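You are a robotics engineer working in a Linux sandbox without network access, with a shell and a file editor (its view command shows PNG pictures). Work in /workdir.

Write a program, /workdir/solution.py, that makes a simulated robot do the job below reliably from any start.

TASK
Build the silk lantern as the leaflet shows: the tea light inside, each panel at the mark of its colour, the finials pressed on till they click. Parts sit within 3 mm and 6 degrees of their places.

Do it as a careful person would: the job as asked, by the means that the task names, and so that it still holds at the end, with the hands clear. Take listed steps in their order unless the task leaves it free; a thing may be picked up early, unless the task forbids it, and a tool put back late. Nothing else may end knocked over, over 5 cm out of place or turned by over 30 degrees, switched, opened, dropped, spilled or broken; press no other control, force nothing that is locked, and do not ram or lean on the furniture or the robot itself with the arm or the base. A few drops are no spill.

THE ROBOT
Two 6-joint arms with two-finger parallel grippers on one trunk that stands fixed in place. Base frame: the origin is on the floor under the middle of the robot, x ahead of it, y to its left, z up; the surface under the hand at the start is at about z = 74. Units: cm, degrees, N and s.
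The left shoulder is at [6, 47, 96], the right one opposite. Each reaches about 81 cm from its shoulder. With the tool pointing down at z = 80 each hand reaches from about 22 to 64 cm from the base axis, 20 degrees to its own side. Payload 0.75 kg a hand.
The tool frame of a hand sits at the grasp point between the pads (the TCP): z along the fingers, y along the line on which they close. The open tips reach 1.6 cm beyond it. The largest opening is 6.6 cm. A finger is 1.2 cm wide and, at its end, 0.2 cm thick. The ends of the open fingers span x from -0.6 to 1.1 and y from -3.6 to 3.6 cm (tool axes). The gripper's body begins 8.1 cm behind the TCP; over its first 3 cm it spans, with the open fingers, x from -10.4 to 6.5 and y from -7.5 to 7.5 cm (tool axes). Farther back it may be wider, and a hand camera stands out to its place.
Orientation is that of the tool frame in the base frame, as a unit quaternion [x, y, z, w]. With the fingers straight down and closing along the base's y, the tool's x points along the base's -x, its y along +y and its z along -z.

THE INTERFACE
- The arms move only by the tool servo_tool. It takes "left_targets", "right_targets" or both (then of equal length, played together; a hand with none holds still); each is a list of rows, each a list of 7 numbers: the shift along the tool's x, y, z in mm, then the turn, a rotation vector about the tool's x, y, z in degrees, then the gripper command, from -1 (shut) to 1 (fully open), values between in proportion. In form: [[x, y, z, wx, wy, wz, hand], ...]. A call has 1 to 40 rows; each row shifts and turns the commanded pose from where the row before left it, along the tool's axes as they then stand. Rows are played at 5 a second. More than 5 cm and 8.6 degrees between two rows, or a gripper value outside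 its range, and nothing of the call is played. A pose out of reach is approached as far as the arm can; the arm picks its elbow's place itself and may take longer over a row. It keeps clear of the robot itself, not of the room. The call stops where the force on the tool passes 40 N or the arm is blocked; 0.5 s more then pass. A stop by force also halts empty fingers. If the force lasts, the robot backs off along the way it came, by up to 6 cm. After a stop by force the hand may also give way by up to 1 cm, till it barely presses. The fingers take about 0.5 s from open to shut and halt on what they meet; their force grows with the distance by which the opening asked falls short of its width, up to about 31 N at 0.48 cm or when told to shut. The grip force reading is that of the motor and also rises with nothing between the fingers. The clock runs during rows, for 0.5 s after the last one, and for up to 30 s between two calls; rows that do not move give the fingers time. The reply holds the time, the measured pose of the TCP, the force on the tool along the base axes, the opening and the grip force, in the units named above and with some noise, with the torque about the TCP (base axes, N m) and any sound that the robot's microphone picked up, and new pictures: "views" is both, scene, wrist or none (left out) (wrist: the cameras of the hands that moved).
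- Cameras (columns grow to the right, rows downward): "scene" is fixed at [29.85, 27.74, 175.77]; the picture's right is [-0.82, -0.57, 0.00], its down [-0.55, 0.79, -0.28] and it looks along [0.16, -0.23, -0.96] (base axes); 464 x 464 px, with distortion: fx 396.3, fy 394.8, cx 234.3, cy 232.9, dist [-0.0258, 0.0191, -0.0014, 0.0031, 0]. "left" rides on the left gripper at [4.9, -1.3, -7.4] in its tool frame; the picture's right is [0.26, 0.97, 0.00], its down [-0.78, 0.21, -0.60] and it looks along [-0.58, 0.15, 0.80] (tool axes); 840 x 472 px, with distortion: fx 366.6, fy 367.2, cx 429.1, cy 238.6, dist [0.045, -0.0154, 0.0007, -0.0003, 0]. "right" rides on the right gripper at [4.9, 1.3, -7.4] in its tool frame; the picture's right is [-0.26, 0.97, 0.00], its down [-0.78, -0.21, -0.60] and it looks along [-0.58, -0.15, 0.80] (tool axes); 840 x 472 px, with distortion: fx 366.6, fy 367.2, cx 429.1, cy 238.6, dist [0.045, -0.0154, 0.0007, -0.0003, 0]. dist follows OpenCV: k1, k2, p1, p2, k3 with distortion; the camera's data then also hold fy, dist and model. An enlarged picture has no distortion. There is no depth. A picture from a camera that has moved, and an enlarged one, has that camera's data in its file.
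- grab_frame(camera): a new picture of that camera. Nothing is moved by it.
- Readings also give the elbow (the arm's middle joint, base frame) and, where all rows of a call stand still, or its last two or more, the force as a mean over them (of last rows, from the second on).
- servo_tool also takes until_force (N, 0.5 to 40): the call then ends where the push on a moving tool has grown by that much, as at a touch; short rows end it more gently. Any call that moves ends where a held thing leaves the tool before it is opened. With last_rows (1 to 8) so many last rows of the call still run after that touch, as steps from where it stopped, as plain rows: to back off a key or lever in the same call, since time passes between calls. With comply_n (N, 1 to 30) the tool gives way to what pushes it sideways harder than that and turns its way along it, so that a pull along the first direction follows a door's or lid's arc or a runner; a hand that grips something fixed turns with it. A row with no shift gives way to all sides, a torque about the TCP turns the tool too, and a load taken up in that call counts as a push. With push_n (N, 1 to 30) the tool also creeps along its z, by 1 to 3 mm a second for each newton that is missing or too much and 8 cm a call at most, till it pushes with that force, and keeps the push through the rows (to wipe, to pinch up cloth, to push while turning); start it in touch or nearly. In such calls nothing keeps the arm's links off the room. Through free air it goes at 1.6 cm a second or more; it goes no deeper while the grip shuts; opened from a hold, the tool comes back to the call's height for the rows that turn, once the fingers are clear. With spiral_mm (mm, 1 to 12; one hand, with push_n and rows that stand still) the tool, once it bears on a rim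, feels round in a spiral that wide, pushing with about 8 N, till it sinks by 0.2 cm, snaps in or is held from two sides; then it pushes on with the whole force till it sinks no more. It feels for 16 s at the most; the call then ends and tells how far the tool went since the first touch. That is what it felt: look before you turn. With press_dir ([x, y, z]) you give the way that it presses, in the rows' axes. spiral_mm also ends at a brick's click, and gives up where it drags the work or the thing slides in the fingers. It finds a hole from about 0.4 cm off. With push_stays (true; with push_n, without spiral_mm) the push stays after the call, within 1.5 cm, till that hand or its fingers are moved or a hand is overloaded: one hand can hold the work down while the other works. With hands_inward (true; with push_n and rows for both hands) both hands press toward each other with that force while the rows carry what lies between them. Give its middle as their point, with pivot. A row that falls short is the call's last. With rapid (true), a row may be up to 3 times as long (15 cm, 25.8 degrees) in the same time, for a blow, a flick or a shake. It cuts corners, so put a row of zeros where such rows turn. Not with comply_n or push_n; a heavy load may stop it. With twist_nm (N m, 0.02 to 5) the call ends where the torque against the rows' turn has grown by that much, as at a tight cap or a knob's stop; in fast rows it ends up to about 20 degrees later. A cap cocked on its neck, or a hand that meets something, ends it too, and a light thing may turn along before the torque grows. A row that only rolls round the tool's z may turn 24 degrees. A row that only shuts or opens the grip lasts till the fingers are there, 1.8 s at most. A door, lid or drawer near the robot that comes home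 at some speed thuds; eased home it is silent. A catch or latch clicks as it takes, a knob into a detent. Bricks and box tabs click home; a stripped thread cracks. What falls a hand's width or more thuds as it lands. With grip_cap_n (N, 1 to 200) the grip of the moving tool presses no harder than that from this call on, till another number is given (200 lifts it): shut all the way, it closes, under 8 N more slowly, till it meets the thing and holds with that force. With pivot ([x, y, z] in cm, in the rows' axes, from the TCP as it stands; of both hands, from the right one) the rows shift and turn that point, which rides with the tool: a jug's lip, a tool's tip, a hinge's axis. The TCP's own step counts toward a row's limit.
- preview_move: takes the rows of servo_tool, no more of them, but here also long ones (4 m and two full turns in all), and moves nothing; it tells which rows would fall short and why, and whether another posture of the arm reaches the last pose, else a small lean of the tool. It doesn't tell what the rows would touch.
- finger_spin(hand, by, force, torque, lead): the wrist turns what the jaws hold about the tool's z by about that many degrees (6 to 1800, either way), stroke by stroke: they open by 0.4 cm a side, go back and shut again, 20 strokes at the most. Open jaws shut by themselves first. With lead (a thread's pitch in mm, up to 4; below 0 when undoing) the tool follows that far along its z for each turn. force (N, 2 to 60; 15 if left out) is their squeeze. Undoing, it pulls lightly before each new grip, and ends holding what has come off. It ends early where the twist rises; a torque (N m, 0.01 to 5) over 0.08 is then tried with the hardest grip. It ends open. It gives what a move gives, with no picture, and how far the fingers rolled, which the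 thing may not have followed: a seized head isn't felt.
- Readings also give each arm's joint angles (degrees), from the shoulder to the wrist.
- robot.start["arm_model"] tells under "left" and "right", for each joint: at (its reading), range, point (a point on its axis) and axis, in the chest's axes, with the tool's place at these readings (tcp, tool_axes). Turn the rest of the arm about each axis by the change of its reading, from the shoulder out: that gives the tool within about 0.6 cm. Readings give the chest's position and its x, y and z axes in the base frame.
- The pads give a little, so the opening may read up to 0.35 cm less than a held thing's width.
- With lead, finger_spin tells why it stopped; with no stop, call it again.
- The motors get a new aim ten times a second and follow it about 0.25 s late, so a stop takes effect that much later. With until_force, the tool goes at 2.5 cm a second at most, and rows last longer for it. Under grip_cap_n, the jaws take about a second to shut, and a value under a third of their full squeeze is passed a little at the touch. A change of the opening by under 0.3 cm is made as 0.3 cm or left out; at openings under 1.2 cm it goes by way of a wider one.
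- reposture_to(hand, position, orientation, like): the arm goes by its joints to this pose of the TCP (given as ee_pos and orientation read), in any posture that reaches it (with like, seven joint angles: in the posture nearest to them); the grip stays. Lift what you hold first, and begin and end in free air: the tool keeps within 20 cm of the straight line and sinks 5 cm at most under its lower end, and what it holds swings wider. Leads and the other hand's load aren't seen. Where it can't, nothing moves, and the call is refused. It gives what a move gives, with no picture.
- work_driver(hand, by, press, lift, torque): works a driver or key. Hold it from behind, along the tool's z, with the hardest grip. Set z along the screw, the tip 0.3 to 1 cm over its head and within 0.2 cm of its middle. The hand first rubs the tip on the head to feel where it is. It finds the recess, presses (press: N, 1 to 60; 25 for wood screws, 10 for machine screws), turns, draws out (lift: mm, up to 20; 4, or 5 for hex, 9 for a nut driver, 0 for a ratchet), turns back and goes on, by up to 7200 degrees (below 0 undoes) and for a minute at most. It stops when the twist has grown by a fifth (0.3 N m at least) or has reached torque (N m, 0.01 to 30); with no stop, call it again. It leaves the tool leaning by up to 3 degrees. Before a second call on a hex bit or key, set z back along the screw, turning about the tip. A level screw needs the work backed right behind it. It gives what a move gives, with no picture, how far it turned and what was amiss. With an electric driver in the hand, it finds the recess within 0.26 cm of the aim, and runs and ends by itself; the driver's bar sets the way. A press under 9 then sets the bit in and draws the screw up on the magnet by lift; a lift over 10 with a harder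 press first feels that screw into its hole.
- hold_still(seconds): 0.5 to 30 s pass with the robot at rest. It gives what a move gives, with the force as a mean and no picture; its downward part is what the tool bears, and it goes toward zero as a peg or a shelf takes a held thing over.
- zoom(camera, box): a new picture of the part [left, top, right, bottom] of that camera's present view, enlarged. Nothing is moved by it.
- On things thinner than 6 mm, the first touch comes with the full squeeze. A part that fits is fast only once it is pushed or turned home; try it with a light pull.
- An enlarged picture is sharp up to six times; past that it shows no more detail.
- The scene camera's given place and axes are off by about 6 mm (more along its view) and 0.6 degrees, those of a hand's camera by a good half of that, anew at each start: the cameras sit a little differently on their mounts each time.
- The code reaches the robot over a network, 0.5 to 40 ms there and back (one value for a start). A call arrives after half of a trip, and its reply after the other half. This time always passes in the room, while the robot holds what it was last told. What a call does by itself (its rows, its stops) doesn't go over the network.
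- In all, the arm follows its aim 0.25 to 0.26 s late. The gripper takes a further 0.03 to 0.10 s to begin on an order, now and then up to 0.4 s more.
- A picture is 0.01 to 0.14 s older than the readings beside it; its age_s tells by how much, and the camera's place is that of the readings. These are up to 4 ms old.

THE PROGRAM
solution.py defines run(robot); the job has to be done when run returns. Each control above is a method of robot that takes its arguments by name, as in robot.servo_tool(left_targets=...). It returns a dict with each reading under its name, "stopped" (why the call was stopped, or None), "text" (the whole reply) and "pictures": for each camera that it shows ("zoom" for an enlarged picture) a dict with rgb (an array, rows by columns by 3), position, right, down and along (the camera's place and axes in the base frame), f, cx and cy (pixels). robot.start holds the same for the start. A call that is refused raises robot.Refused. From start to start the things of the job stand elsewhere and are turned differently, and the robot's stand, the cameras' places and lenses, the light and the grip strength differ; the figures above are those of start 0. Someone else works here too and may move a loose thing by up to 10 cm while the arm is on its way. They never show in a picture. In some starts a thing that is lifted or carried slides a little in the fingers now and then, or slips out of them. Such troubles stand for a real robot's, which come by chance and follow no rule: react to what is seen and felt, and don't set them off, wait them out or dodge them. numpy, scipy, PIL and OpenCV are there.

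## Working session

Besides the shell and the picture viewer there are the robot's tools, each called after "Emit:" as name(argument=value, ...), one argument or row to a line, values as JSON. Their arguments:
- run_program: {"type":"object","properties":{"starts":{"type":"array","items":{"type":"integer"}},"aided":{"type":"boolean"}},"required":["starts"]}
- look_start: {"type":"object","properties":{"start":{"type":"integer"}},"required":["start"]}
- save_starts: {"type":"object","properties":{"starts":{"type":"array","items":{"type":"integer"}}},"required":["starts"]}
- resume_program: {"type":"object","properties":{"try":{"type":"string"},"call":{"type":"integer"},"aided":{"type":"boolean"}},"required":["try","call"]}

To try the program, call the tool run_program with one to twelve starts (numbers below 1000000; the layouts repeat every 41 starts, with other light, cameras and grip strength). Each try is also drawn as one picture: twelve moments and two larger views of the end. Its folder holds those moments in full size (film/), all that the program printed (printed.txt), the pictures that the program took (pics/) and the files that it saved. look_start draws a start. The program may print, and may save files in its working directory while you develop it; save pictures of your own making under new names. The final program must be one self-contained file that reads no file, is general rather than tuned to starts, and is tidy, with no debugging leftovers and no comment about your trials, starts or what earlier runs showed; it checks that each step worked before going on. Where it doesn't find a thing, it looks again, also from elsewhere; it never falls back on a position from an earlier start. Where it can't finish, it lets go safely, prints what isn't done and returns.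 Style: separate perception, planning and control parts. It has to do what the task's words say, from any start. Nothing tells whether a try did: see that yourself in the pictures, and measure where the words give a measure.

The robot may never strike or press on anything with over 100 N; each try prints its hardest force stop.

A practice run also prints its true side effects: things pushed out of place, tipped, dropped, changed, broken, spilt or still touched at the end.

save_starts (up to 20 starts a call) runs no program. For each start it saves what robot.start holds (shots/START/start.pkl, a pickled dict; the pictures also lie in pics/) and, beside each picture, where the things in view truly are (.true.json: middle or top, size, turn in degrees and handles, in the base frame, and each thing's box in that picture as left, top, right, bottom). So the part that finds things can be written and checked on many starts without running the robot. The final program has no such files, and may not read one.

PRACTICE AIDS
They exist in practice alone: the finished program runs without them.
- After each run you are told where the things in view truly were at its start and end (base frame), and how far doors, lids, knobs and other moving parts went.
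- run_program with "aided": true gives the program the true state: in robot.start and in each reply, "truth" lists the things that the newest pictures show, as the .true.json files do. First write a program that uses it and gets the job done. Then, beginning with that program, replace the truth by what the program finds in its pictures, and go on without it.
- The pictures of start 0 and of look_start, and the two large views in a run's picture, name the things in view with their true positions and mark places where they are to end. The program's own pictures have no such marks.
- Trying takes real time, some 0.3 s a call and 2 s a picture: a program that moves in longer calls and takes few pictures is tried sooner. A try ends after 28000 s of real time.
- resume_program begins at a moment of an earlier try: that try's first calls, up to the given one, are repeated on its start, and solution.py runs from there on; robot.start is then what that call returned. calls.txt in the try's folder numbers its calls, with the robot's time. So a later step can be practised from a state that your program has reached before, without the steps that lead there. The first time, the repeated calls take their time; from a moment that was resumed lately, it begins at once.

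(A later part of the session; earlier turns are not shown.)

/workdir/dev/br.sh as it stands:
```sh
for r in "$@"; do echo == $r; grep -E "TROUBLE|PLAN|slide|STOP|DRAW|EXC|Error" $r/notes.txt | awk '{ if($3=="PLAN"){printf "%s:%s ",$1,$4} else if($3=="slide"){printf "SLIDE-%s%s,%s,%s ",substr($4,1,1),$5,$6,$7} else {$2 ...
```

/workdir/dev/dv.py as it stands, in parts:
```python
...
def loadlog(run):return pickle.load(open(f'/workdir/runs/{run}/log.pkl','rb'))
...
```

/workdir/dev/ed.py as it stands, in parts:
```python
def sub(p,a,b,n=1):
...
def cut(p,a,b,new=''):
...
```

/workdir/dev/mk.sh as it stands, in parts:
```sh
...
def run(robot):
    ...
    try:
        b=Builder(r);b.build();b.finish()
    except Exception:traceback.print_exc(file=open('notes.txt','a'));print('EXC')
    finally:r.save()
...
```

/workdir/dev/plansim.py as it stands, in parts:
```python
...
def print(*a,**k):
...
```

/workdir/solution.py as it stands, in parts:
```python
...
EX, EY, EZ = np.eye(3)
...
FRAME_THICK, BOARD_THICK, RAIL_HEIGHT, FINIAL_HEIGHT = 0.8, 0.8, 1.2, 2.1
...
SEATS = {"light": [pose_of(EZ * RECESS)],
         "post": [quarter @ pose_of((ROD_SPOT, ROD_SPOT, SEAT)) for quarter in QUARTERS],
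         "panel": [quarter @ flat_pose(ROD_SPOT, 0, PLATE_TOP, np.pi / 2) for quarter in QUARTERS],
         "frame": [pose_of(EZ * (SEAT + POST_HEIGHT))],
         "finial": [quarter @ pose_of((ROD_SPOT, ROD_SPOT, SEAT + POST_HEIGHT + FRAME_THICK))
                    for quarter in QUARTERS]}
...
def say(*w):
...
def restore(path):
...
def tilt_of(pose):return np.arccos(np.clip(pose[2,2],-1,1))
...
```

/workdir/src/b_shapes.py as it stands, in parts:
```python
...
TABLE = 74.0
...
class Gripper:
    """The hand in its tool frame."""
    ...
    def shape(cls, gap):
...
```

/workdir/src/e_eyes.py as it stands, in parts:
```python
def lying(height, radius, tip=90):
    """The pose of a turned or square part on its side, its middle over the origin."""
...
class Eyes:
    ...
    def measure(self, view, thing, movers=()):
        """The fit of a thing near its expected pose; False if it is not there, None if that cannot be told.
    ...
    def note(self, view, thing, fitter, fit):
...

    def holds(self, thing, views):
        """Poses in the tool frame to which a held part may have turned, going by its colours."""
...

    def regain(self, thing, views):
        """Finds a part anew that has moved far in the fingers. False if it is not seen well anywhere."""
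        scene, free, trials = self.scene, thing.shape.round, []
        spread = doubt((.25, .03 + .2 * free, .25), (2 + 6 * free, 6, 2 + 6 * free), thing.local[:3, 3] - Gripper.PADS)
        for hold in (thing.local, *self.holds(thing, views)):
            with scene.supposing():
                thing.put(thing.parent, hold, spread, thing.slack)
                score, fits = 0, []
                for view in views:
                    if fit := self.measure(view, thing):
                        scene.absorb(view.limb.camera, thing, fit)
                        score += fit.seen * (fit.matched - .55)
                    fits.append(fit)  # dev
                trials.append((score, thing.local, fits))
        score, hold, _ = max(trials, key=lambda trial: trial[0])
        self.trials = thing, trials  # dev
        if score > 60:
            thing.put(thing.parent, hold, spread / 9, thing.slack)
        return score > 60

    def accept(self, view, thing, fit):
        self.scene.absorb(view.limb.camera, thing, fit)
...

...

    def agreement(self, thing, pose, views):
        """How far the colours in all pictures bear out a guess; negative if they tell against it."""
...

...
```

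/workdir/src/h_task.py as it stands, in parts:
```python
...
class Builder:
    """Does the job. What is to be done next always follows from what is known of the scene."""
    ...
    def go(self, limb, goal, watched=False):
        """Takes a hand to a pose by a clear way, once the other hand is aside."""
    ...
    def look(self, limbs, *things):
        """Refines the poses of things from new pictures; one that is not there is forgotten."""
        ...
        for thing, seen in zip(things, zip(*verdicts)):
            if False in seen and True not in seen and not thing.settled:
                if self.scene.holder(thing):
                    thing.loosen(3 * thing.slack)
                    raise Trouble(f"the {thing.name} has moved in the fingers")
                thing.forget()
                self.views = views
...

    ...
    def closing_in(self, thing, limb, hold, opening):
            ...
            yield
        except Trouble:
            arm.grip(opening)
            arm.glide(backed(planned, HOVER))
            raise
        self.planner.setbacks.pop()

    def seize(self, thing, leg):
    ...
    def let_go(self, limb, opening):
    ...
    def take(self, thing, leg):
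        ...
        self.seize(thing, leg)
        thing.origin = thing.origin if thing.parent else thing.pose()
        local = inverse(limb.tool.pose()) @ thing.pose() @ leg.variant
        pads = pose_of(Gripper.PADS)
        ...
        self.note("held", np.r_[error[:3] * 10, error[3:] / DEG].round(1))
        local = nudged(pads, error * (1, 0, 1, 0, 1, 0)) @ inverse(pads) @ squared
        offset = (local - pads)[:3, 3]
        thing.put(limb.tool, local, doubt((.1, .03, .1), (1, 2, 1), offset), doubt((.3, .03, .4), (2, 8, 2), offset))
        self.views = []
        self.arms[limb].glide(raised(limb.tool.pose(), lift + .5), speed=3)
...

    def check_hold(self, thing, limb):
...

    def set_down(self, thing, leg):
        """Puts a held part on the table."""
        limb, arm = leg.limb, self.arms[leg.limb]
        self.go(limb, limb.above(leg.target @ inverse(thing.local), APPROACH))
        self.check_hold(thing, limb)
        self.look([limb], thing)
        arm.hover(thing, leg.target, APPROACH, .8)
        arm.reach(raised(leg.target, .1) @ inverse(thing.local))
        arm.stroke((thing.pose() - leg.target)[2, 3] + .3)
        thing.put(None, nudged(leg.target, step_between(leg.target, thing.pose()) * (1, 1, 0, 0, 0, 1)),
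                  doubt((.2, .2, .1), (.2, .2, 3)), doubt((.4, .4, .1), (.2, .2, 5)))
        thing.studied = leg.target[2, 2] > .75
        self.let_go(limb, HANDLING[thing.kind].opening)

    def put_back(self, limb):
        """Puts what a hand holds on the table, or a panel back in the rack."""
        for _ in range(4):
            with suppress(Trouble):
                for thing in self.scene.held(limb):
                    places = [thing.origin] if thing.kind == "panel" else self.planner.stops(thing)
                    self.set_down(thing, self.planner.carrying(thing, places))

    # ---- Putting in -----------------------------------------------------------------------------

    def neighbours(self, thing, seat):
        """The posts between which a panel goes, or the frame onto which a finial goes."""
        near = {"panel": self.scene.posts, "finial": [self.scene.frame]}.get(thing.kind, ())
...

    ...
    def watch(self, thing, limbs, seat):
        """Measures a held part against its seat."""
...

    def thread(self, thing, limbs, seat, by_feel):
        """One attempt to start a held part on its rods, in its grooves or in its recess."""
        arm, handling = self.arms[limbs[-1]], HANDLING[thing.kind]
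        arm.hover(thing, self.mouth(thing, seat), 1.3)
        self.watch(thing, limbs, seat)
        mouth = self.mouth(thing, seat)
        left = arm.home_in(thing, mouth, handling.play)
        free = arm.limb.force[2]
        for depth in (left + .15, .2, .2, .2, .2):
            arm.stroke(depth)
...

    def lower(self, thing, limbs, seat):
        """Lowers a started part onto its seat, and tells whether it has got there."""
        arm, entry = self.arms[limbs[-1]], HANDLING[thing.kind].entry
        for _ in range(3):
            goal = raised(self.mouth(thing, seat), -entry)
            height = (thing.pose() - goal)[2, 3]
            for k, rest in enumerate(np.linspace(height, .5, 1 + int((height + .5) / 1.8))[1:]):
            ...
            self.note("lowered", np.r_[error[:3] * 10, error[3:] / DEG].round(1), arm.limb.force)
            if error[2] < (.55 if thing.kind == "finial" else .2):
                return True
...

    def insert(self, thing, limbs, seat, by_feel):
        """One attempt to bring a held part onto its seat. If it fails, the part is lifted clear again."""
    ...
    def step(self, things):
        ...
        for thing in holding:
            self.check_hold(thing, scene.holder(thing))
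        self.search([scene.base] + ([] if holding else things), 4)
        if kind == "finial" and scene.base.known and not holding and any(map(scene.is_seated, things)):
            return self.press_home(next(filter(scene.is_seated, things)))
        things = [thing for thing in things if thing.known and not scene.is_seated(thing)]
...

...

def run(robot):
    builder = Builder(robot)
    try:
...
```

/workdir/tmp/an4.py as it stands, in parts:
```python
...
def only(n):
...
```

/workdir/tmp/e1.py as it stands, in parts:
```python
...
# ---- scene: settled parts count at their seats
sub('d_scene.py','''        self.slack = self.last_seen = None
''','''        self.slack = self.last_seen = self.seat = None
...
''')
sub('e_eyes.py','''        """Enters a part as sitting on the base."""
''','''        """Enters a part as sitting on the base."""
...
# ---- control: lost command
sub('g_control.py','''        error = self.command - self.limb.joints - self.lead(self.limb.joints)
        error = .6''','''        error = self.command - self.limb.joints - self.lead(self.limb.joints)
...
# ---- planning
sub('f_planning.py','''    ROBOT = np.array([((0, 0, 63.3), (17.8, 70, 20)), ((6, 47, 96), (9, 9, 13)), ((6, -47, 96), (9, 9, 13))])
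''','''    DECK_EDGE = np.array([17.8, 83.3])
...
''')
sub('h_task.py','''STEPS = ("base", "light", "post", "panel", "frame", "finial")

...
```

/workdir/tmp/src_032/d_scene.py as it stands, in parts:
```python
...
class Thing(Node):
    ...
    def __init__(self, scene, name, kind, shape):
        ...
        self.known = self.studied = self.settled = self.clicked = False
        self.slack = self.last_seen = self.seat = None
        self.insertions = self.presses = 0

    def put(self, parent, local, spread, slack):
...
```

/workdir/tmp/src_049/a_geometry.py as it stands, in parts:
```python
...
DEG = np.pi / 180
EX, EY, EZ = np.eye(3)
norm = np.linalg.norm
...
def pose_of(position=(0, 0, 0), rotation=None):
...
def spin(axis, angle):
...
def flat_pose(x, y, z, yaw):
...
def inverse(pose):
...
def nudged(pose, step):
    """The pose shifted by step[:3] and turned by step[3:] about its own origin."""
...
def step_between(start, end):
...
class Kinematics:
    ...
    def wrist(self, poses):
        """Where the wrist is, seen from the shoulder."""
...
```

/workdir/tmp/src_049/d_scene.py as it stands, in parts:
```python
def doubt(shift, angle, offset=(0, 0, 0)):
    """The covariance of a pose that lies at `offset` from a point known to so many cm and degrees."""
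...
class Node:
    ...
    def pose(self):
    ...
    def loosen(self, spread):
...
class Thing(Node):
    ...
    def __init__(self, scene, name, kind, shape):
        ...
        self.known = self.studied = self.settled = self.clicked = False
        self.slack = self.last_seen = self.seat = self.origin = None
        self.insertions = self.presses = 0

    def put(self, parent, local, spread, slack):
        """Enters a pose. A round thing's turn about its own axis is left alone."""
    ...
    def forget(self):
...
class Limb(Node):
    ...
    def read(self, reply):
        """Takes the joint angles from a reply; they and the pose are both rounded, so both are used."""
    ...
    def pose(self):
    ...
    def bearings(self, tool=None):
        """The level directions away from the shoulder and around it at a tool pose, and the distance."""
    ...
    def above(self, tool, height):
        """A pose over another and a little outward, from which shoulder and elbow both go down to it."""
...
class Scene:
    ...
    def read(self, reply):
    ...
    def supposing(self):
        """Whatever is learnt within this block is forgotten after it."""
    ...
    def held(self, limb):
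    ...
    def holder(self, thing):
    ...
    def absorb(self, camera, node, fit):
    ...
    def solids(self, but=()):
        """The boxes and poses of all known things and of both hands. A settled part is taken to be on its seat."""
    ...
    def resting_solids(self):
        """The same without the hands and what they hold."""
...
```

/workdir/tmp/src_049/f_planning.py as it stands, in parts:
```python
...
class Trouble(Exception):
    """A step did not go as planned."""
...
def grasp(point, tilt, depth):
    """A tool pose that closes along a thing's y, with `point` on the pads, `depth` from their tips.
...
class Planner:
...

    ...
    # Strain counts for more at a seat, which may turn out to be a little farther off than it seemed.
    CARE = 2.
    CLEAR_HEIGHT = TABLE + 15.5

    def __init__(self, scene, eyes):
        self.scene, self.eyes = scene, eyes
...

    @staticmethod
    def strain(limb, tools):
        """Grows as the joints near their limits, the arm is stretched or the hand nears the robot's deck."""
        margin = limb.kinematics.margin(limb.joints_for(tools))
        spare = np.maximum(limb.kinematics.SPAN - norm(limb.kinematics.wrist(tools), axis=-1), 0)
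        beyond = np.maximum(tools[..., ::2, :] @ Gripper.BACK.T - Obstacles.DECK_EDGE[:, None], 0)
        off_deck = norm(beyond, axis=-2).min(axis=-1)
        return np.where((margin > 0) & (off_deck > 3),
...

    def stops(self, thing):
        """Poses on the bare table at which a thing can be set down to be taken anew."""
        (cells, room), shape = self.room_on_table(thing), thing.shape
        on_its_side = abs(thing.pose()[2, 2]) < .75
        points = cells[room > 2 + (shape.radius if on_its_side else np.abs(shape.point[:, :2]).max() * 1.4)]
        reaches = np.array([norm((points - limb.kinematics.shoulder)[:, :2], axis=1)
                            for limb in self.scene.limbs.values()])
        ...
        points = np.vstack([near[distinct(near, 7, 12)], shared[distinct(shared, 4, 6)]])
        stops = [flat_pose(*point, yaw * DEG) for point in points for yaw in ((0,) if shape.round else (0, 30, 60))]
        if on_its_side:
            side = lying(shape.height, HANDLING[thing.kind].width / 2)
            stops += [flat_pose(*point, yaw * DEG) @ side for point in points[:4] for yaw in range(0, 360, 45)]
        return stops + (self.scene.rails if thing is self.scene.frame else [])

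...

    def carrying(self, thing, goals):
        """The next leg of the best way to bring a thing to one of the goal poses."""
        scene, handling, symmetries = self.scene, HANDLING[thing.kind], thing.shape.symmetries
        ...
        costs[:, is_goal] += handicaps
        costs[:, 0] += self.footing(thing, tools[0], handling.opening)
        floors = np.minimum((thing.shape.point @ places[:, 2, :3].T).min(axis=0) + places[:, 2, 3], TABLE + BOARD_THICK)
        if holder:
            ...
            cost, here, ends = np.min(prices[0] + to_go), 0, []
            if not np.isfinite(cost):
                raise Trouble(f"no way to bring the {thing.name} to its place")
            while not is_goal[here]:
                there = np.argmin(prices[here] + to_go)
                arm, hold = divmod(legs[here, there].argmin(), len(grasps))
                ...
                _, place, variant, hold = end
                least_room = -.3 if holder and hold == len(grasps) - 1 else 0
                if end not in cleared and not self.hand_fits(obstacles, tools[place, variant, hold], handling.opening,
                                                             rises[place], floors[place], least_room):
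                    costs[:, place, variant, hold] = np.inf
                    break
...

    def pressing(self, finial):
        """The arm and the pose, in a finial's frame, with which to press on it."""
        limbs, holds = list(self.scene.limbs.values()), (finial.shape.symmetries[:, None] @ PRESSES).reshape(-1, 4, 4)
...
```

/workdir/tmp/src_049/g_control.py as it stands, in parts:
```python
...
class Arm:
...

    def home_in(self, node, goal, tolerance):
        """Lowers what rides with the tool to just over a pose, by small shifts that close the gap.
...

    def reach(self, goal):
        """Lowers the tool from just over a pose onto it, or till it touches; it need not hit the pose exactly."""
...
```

```bash
cd /workdir; python - <<'E'
import sys;sys.path.insert(0,'dev')
from ed import *
cut('e_eyes.py','    def regain(self','    def accept(self','''    def regain(self, thing, views):
        """Looks for a part that may have moved far in the fingers. True if it is now taken to be held otherwise."""
        scene, free, trials = self.scene, thing.shape.round, []
        spread = doubt((.25, .03 + .2 * free, .25), (2 + 6 * free, 6, 2 + 6 * free), thing.local[:3, 3] - Gripper.PADS)
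        for hold in (None, *self.holds(thing, views)):
            with scene.supposing():
                score = 60 * (hold is None)
                if hold is not None:
                    thing.put(thing.parent, hold, spread, thing.slack)
                for view in views:
                    if fit := self.measure(view, thing):
                        scene.absorb(view.limb.camera, thing, fit)
                        score += fit.seen * max(fit.matched - .55, 0)
                trials.append((score, thing.local))
        best = np.argmax([score for score, _ in trials])
        self.trials = thing, trials  # dev
        if best:
            thing.put(thing.parent, trials[best][1], spread / 4, thing.slack)
        return best > 0

''')
sub('d_scene.py','self.insertions = self.presses = 0','self.insertions = self.presses = self.misses = 0')
sub('h_task.py','''            if False in seen and True not in seen and not thing.settled:
                if self.scene.holder(thing):
                    thing.loosen(3 * thing.slack)
                    raise Trouble(f"the {thing.name} has moved in the fingers")
''','''            if False in seen and self.scene.holder(thing) and self.eyes.regain(thing, views):
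                self.note("REGAINED", np.round([score for score, _ in self.eyes.trials[1]]), inverse(thing.local)[:3, 3], thing.local[:3, 2])
                raise Trouble(f"the {thing.name} has moved in the fingers")
            if False in seen and True not in seen and not thing.settled:
                if self.scene.holder(thing):
                    thing.misses += 1
                    raise Trouble(f"the {thing.name} is not to be made out in the fingers")
''')
sub('h_task.py','''        thing.origin = thing.origin if thing.parent else thing.pose()
''','''        thing.origin, thing.misses = thing.origin if thing.parent else thing.pose(), 0
''')
cut('h_task.py','    def set_down(self','    # ---- Putting in','''    def set_down(self, thing, leg):
        """Puts a held part on the table. One that is not to be made out in the fingers goes by touch alone."""
        limb, arm = leg.limb, self.arms[leg.limb]
        self.go(limb, limb.above(leg.target @ inverse(thing.local), APPROACH))
        self.check_hold(thing, limb)
        if thing.misses < 3:
            self.look([limb], thing)
        arm.hover(thing, leg.target, APPROACH, .8)
        arm.reach(raised(leg.target, .1) @ inverse(thing.local))
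        arm.stroke(np.clip((thing.pose() - leg.target)[2, 3] + .3, 0, .6))
        thing.put(None, nudged(leg.target, step_between(leg.target, thing.pose()) * (1, 1, 0, 0, 0, 1)),
                  doubt((.2, .2, .1), (.2, .2, 3)), doubt((.4, .4, .1), (.2, .2, 5)))
        thing.studied = leg.target[2, 2] > .99
        self.let_go(limb, HANDLING[thing.kind].opening)
        if thing.misses > 2 or .1 < abs(leg.target[2, 2]) < .99:
            thing.forget()

    def put_back(self, limb):
        """Puts what a hand holds on the table, as upright as the hold allows, or a panel back in the rack."""
        for lean in (0, 0, 15, 15, 30, 45):
            with suppress(Trouble):
                for thing in self.scene.held(limb):
                    places = [thing.origin] if thing.kind == "panel" else self.planner.stops(thing, lean)
                    self.set_down(thing, self.planner.carrying(thing, places))

''')
sub('h_task.py','''        arm.hover(thing, self.mouth(thing, seat), 1.3)
        self.watch(thing, limbs, seat)
        mouth = self.mouth(thing, seat)
        left = arm.home_in(thing, mouth, handling.play)
        free = arm.limb.force[2]
''','''        left = self.line_up(thing, limbs, seat)
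        mouth, free = self.mouth(thing, seat), arm.limb.force[2]
''')
sub('h_task.py','''    def thread(self, thing, limbs, seat, by_feel):
''','''    def line_up(self, thing, limbs, seat):
        """Brings a held part to just over its mouth, looking before each approach. Tells the height that is left."""
        arm = self.arms[limbs[-1]]
        for restarts in range(8):
            arm.hover(thing, self.mouth(thing, seat), *[APPROACH] * bool(restarts), 1.3)
            self.watch(thing, limbs, seat)
            height = arm.home_in(thing, self.mouth(thing, seat), HANDLING[thing.kind].play, restarts)
            if height is not None:
                return height
        raise Trouble("the hand does not settle")

    def thread(self, thing, limbs, seat, by_feel):
''')
sub('h_task.py','''        except Trouble:
            if not self.scene.clicked:
                raise
        finally:
            if not (seated''','''        except Trouble:
            thing.loosen(.2 * thing.slack)
            if not self.scene.clicked:
                raise
        finally:
            if not (seated''')
sub('h_task.py','''        """Lowers a started part onto its seat, and tells whether it has got there."""
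        arm, entry = self.arms[limbs[-1]], HANDLING[thing.kind].entry
        for _ in range(3):
            goal = raised(self.mouth(thing, seat), -entry)
''','''        """Lowers a started part to where it can be let go, and tells whether it has got there."""
        arm, short = self.arms[limbs[-1]], self.planner.shortfall(thing, self.scene.base.pose() @ seat)
        self.note("short", short)
        for _ in range(3):
            goal = raised(self.mouth(thing, seat), short - HANDLING[thing.kind].entry)
''')
sub('h_task.py','if error[2] < (.55 if thing.kind == "finial" else .2):','if error[2] < short + (.55 if thing.kind == "finial" else .2):')
sub('h_task.py','''            self.check_hold(thing, scene.holder(thing))
        self.search''','''            self.check_hold(thing, scene.holder(thing))
            if thing.misses > 2 and kind != "panel":
                return self.put_back(scene.holder(thing))
        self.search''')
cut('g_control.py','    def home_in(self','    def reach(self','''    def home_in(self, node, goal, tolerance, restarts):
        """Lowers what rides with the tool to just over a pose, by small shifts that close the gap.

        The elbow's friction turns a shift outward into a drop inward, so the way leads inward only.
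        The height that is left is returned, or None if the approach has to begin anew.
        """
        limb, lowest, wasted, unloaded = self.limb, np.inf, 0, 0
        for count in range(30):
            outward, sideways, reach = limb.bearings()
            error = step_between(node.pose(), goal)
            out, side, height = error[:3] @ outward, error[:3] @ sideways, -error[2]
            allowed = tolerance * (1 + restarts / 4 + max(count + 8 * restarts - 25, 0) / 40)
            aligned = np.hypot(out, side) < allowed
            self.note("home", np.r_[out * 10, side * 10, height * 10, error[3:] / DEG].round(1), limb.force)
            if aligned and -.1 < height < .22:
                return height
            if height < lowest - .05:
                lowest, wasted, unloaded = height, 0, limb.force[2]
            if wasted > (.7 if limb.force[2] > unloaded + 2.5 else 1.3):
                raise Trouble("the part has met something")
            give = .7 * max((limb.kinematics.wrist(limb.tool.pose())[2]) / reach, 0)
            if height < .08 or out > .8 * allowed + give * (height - .15) or norm(error[3:]) > (1 + restarts / 3) * DEG:
                break
            descent = np.clip(height - (.12 if aligned else .35) + 2 * min(out, 0), 0, .25)
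            slack = max(self.WAIST_SLACK - np.sign(side) * (self.command - limb.joints)[0], 0) * reach
            self.shift(outward * np.clip(.7 * out, -.12, give * descent) - EZ * descent
                       + sideways * (.8 * side + np.sign(side) * slack * (abs(side) > allowed / 2)))
            wasted += descent
        return None

''')
sub('f_planning.py','''    def stops(self, thing):
        """Poses on the bare table at which a thing can be set down to be taken anew."""
        (cells, room), shape = self.room_on_table(thing), thing.shape
        on_its_side = abs(thing.pose()[2, 2]) < .75
        points = cells[room > 2 + (shape.radius if on_its_side else np.abs(shape.point[:, :2]).max() * 1.4)]
''','''    def stops(self, thing, lean=0):
        """Poses on the bare table at which a thing can be set down to be taken anew, or leaning by so many degrees."""
        (cells, room), shape = self.room_on_table(thing), thing.shape
        on_its_side = abs((thing.origin if self.scene.holder(thing) else thing.pose())[2, 2]) < .75
        half = np.abs(shape.point[:, :2]).max()
        points = cells[room > 2 + (shape.radius if on_its_side or lean else half * 1.4)]
''')
sub('f_planning.py','''        stops = [flat_pose(*point, yaw * DEG) for point in points for yaw in ((0,) if shape.round else (0, 30, 60))]
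        if on_its_side:
            side = lying(shape.height, HANDLING[thing.kind].width / 2)
            stops += [flat_pose(*point, yaw * DEG) @ side for point in points[:4] for yaw in range(0, 360, 45)]
        return''','''        spots = [flat_pose(*point, yaw * DEG) for point in points[:4] for yaw in range(0, 360, 45)]
        if lean:
            return [spot @ pose_of(EZ * half * np.sin(lean * DEG)) @ spin(EY, lean * DEG) for spot in spots]
        stops = [flat_pose(*point, yaw * DEG) for point in points for yaw in ((0,) if shape.round else (0, 30, 60))]
        if on_its_side:
            stops += [spot @ lying(shape.height, HANDLING[thing.kind].width / 2) for spot in spots]
        return''')
sub('f_planning.py','''        costs[:, 0] += self.footing(thing, tools[0], handling.opening)
''','''        # Fingers that shut up or down a slope tip the part over as they meet it.
        costs[:, 0] += self.footing(thing, tools[0], handling.opening) + 4 * np.abs(tools[0, ..., 2, 1])
''')
sub('f_planning.py','''                least_room = -.3 if holder and hold == len(grasps) - 1 else 0
                if end not in cleared and not self.hand_fits(obstacles, tools[place, variant, hold], handling.opening,
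                                                             rises[place], floors[place], least_room):
''','''                present = bool(holder) and hold == len(grasps) - 1
                short = self.SLIDE * (present and thing.kind == "panel")
                if end not in cleared and not self.hand_fits(
                        obstacles, raised(tools[place, variant, hold], short), handling.opening,
                        rises[place] - short, floors[place], -.3 * present):
''')
sub('f_planning.py','''    def pressing(self, finial):
''','''    def shortfall(self, thing, goal):
        """How high over its seat a held part is let go. A panel that is held askew slides down the rest by itself."""
        obstacles, tool = Obstacles(self.scene.resting_solids()), goal @ inverse(thing.local)
        return next((height for height in np.arange(0, self.SLIDE, .5) if thing.kind != "panel" or self.hand_fits(
            obstacles, raised(tool, height), HANDLING["panel"].opening, 0, TABLE, -.3 * (height == 0))), self.SLIDE)

    def pressing(self, finial):
''')
sub('f_planning.py','''    CARE = 2.
''','''    CARE = 2.
    # The farthest that a panel may be left to slide down its grooves.
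    SLIDE = 4.
''')
E
grep -n "shortfall" src/*.py; sed -n '/def blocked_holds/,/def trails/p' src/f_planning.py
```

```text
src/f_planning.py:250:    def shortfall(self, thing, goal):
src/f_planning.py:443:        shortfalls = {}
src/f_planning.py:445:        def shortfall(a, b):
src/f_planning.py:446:            if (a.tobytes(), b.tobytes()) not in shortfalls:
src/f_planning.py:448:                shortfalls[a.tobytes(), b.tobytes()] = max(
src/f_planning.py:451:            return shortfalls[a.tobytes(), b.tobytes()]
src/f_planning.py:463:                if all(shortfall(way[k], way[k + 1]) <= tolerance for k in (0, 2, 1)):
src/h_task.py:339:        arm, short = self.arms[limbs[-1]], self.planner.shortfall(thing, self.scene.base.pose() @ seat)
    def blocked_holds(self, thing, holds):
        """Infinite for each hold at which the hand would meet the lantern as it stands in this part's step."""
        if thing.kind not in self.blocked:
            scene, seat = self.scene, SEATS[thing.kind][0]
            shapes = {each.kind: each.shape for each in scene.things}
            solids = [(shapes[kind].boxes, each) for kind in STEPS[1:STEPS.index(thing.kind) + 1]
                      for each in SEATS[kind] if each is not seat]
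            lantern = Obstacles([(boxes, raised(shifted(pose, 60 * EX), TABLE))
                                 for boxes, pose in [(scene.base.shape.boxes, np.eye(4)), *solids]])
            self.blocked[thing.kind] = np.where(
                [[self.hand_fits(lantern, tool, HANDLING[thing.kind].opening, self.headroom(thing)) for tool in tools]
                 for tools in raised(shifted(seat, 60 * EX), TABLE) @ holds], 0, np.inf)
        return self.blocked[thing.kind]

    def awkwardness(self, bases, jobs):
        """For poses of the base, what it would cost to do some jobs: a part, its seat and a weight each."""
        total, limbs = np.zeros(len(bases)), list(self.scene.limbs.values())
        for thing, seat, weight in jobs:
            handling, symmetries = HANDLING[thing.kind], thing.shape.symmetries
            grasps, handicaps = map(np.array, zip(*handling.grasps))
            holds = symmetries[::2 if thing.shape.round else 1, None] @ grasps
            picks = np.array([self.effort(limb, thing.pose() @ holds, handling.lift).min(axis=0) for limb in limbs])
            if self.scene.holder(thing):
                picks[:] = np.inf
                picks[limbs.index(self.scene.holder(thing)), self.present_grasp(thing)] = 0
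            if thing.kind != "panel":
                picks = np.minimum(picks, picks.min(axis=1, keepdims=True) + self.RELAY)
            if thing.kind not in ("panel", "frame"):
                picks = np.minimum(picks, picks.min() + 1.5 * self.RELAY)
            goals, extras = bases @ seat, self.blocked_holds(thing, holds) + handicaps
            tools = goals[:, None, None] @ holds
            puts = np.array([np.min(self.effort(limb, tools, self.headroom(thing), self.CARE) + extras, axis=1)
                             for limb in limbs])
            shoulder = min((limb.kinematics.shoulder for limb in limbs), key=lambda point: norm(point - thing.centre()))
            total += weight * np.minimum((picks[:, None] + puts).min(axis=(0, 2)),
                                         norm((goals[:, :3, 3] - shoulder)[:, :2], axis=1).clip(50) - 35)
        for site in self.bad_sites:
            total += 20 * np.exp(-(norm((bases - site)[:, :2, 3], axis=1) / 3) ** 2)
        return total

    def trails(self, corner, count):
```

```bash
cd /workdir; python - <<'E'
import sys;sys.path.insert(0,'dev')
from ed import *
sub('f_planning.py','''                short = self.SLIDE * (present and thing.kind == "panel")
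''','')
sub('f_planning.py','''    def carrying(self, thing, goals):
        """The next leg of the best way to bring a thing to one of the goal poses."""''','''    def carrying(self, thing, goals, short=0.):
        """The next leg of the best way to bring a thing to one of the goal poses, or to so much above it."""''')
sub('f_planning.py','''            if not np.isfinite(cost):
                raise''','''            if not np.isfinite(cost):
                if holder and thing.kind == "panel" and not short:
                    return self.carrying(thing, goals, self.SLIDE)
                raise''')
sub('f_planning.py','def shortfall(self, thing, goal)','def release_height(self, thing, goal)')
sub('h_task.py','self.planner.shortfall(','self.planner.release_height(')
sub('h_task.py','arm.stroke(np.clip((thing.pose() - leg.target)[2, 3] + .3, 0, .6))','arm.stroke((thing.pose() - leg.target)[2, 3] + .3)')
sub('d_scene.py','''        self.slack = self.last_seen = self.seat = self.origin = None
''','''        self.slack = self.last_seen = self.seat = None
        self.origin = np.eye(4)
''')
sub('h_task.py','''        local = nudged(pads, error * (1, 0, 1, 0, 1, 0)) @ inverse(pads) @ squared
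        offset = (local - pads)[:3, 3]
        thing.put(limb.tool, local, doubt((.1, .03, .1), (1, 2, 1), offset), doubt((.3, .03, .4), (2, 8, 2), offset))
''','''        local = nudged(pads, error * (1, 0, 1, 0, 1, 0)) @ inverse(pads) @ squared
        self.eyes.hold(thing, limb.tool, local, (.1, .03, .1), (1, 2, 1))
''')
sub('e_eyes.py','''    def agreement(self, thing, pose, views):''','''    @staticmethod
    def hold(thing, tool, local, shift, angle):
        """Enters a part as held, its place at the pads being known to so many cm and degrees."""
        offset = local[:3, 3] - Gripper.PADS
        thing.put(tool, local, doubt(shift, angle, offset), doubt((.3, .03, .4), (2, 8, 2), offset))

    def agreement(self, thing, pose, views):''')
sub('e_eyes.py','''        spread = doubt((.25, .03 + .2 * free, .25), (2 + 6 * free, 6, 2 + 6 * free), thing.local[:3, 3] - Gripper.PADS)
''','''        shift, angle = np.array([.25, .03 + .2 * free, .25]), np.array([2 + 6 * free, 6, 2 + 6 * free])
''')
sub('e_eyes.py','thing.put(thing.parent, hold, spread, thing.slack)','self.hold(thing, thing.parent, hold, shift, angle)')
sub('e_eyes.py','thing.put(thing.parent, trials[best][1], spread / 4, thing.slack)','self.hold(thing, thing.parent, trials[best][1], shift / 2, angle / 2)')
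sub('e_eyes.py','def holds(self','def hold_guesses(self')
sub('e_eyes.py','self.holds(thing','self.hold_guesses(thing')
s=open('dev/mk.sh').read()
s=s.replace('''    try:
        b=Builder(r)''','''    if S==7223:
        effort=Planner.footing;Planner.footing=lambda s,t,tools,o:effort(s,t,tools,o)-4*np.abs(tools[...,2,1])*NOSLOPE
    if 9000<=S<10000:
        take=Builder.take;rng=np.random.default_rng(S)
        todo={'light':[(25,0)],'post':[(30,0),(0,0),(18,0)],'panel':[(45,1.2),(25,0),(14,0),(35,.6)],'frame':[(14,0)],'finial':[(30,0),(0,0),(20,0)]}
        if S%2:todo['panel']=todo['panel'][::-1]
        def slipping(s,thing,leg):
            a,dx=todo[thing.kind].pop(0) if todo[thing.kind] else (0,0)
            P=pose_of(Gripper.PADS);obst=Obstacles(s.scene.solids(but=(thing,*s.arms)))
            for sign in rng.permutation([1,-1])*bool(a):
                g=pose_of(EX*dx*np.sign(leg.grasp[0,3]-.3))@leg.grasp@P@spin(EY,sign*a*DEG)@inverse(P);tool=thing.pose()@leg.variant@g
                if a and np.isfinite(s.planner.effort(leg.limb,tool[None],2.5)[0]) and s.planner.hand_fits(obst,tool,HANDLING[thing.kind].opening,2.5,TABLE+BOARD_THICK):
                    take(s,thing,leg._replace(grasp=g));true=thing.local
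                    s.eyes.hold(thing,leg.limb.tool,inverse(leg.grasp),(.1,.03,.1),(1,2,1))
                    say('SLIPPED',thing.name,sign*a,dx,inverse(true)[:3,3],true[:3,2]);return
            take(s,thing,leg)
        Builder.take=slipping
    try:
        b=Builder(r)''').replace('def run(robot):\n','NOSLOPE=${NOSLOPE:-0}\ndef run(robot):\n')
open('dev/mk.sh','w').write(s)
E
sed -i 's/TROUBLE|PLAN|slide|STOP|DRAW|EXC|Error/TROUBLE|PLAN|slide|STOP|DRAW|EXC|Error|SLIPPED/' dev/br.sh
NOSLOPE=1 bash dev/mk.sh; tail -42 solution.py | head -8
cat > tmp/rg3.py <<'E'
exec(open('dev/dv.py').read())
L=loadlog('050_start7223')
b=restore('runs/050_start7223/state_74.pkl');limb=b.scene.limbs['left'];t=b.scene.light
for th in b.scene.things:
    th.misses=0
    if th.origin is None:th.origin=np.eye(4)
print(b.eyes.regain(t,[b.views[-1]]),t.local[:3,2])
for goals,name in [([b.scene.base.pose()@SEATS['light'][0]],'seat')]+[(b.planner.stops(t,l),l) for l in (0,15,30,45)]:
    t0=time.time()
    try:
        leg=b.planner.carrying(t,goals);tool=leg.target@inverse(t.local);print(name,leg.goal,leg.cost,leg.target[:3,3],'part tilt',tilt_of(leg.target)/DEG,'hand',180-tilt_of(tool)/DEG,time.time()-t0)
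    except Trouble as e:print(name,e,time.time()-t0)
E
python tmp/rg3.py
```

```text
_hooks=hooks
def hooks():
    _hooks();snap=Builder.snap
    def snapped(s,limb):
        v=snap(s,limb);v.shot=REC[0].count();return v
    Builder.snap=snapped
def tilt_of(pose):return np.arccos(np.clip(pose[2,2],-1,1))

True [ 0.024 -0.79  -0.612]
seat no way to bring the tea light to its place 0.22727322578430176
0 no way to bring the tea light to its place 0.39061689376831055
15 no way to bring the tea light to its place 0.5186519622802734
30 14 0.5786036392506791 [51.   33.5  74.95] part tilt 29.99999999999999 hand 22.250435185687934 0.12903738021850586
45 23 0.083999343864407 [52.5   40.5   75.344] part tilt 45.0 hand 7.257356909795192 0.12497162818908691
```

```bash
cd /workdir && ls && ls runs | tail -5 && wc -l src/*.py && cat dev/mk.sh
```

```text
dev
pics
runs
shots
solution.py
src
start0
tmp
049_start7225
049_start7226
049_start7227
050_start7223
050_start7224
   157 src/a_geometry.py
   290 src/b_shapes.py
   300 src/c_perception.py
   255 src/d_scene.py
   371 src/e_eyes.py
   532 src/f_planning.py
   227 src/g_control.py
   555 src/h_task.py
  2687 total
#!/bin/bash
# builds a development solution.py
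cd /workdir
cat src/*.py dev/rec.py > solution.py
cat >> solution.py <<EOT

NOSLOPE=${NOSLOPE:-0}
def run(robot):
    r=REC[0]=Recorder(robot);hooks()
    S=int(os.getcwd().split('start')[-1])
    if 1000<=S<3000 or 4000<=S<5000:
        to_do=Builder.to_do;Builder.to_do=lambda s:[t for t in to_do(s) if t[0].kind in (("finial",) if S<2000 else ("post","panel") if S<3000 else ("post","frame","finial"))]
    if 8000<=S<9000:
        carrying=Planner.carrying;left={'light':0,'post':2,'panel':2,'frame':0,'finial':0,'black panel':2}
        def failing(s,thing,goals):
            k=thing.name if thing.name in left else thing.kind
            if s.scene.holder(thing) and len(goals)==1 and goals[0] is not thing.origin and left[k]:left[k]-=1;raise Trouble('forced')
            return carrying(s,thing,goals)
        Planner.carrying=failing
    if S==7223:
        effort=Planner.footing;Planner.footing=lambda s,t,tools,o:effort(s,t,tools,o)-4*np.abs(tools[...,2,1])*NOSLOPE
    if 9000<=S<10000:
        take=Builder.take;rng=np.random.default_rng(S)
        todo={'light':[(25,0)],'post':[(30,0),(0,0),(18,0)],'panel':[(45,1.2),(25,0),(14,0),(35,.6)],'frame':[(14,0)],'finial':[(30,0),(0,0),(20,0)]}
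        if S%2:todo['panel']=todo['panel'][::-1]
        def slipping(s,thing,leg):
            a,dx=todo[thing.kind].pop(0) if todo[thing.kind] else (0,0)
            P=pose_of(Gripper.PADS);obst=Obstacles(s.scene.solids(but=(thing,*s.arms)))
            for sign in rng.permutation([1,-1])*bool(a):
                g=pose_of(EX*dx*np.sign(leg.grasp[0,3]-.3))@leg.grasp@P@spin(EY,sign*a*DEG)@inverse(P);tool=thing.pose()@leg.variant@g
                if a and np.isfinite(s.planner.effort(leg.limb,tool[None],2.5)[0]) and s.planner.hand_fits(obst,tool,HANDLING[thing.kind].opening,2.5,TABLE+BOARD_THICK):
                    take(s,thing,leg._replace(grasp=g));true=thing.local
                    s.eyes.hold(thing,leg.limb.tool,inverse(leg.grasp),(.1,.03,.1),(1,2,1))
                    say('SLIPPED',thing.name,sign*a,dx,inverse(true)[:3,3],true[:3,2]);return
            take(s,thing,leg)
        Builder.take=slipping
    try:
        b=Builder(r);b.build();b.finish()
    except Exception:traceback.print_exc(file=open('notes.txt','a'));print('EXC')
    finally:r.save()
EOT
python -c "import solution"
```

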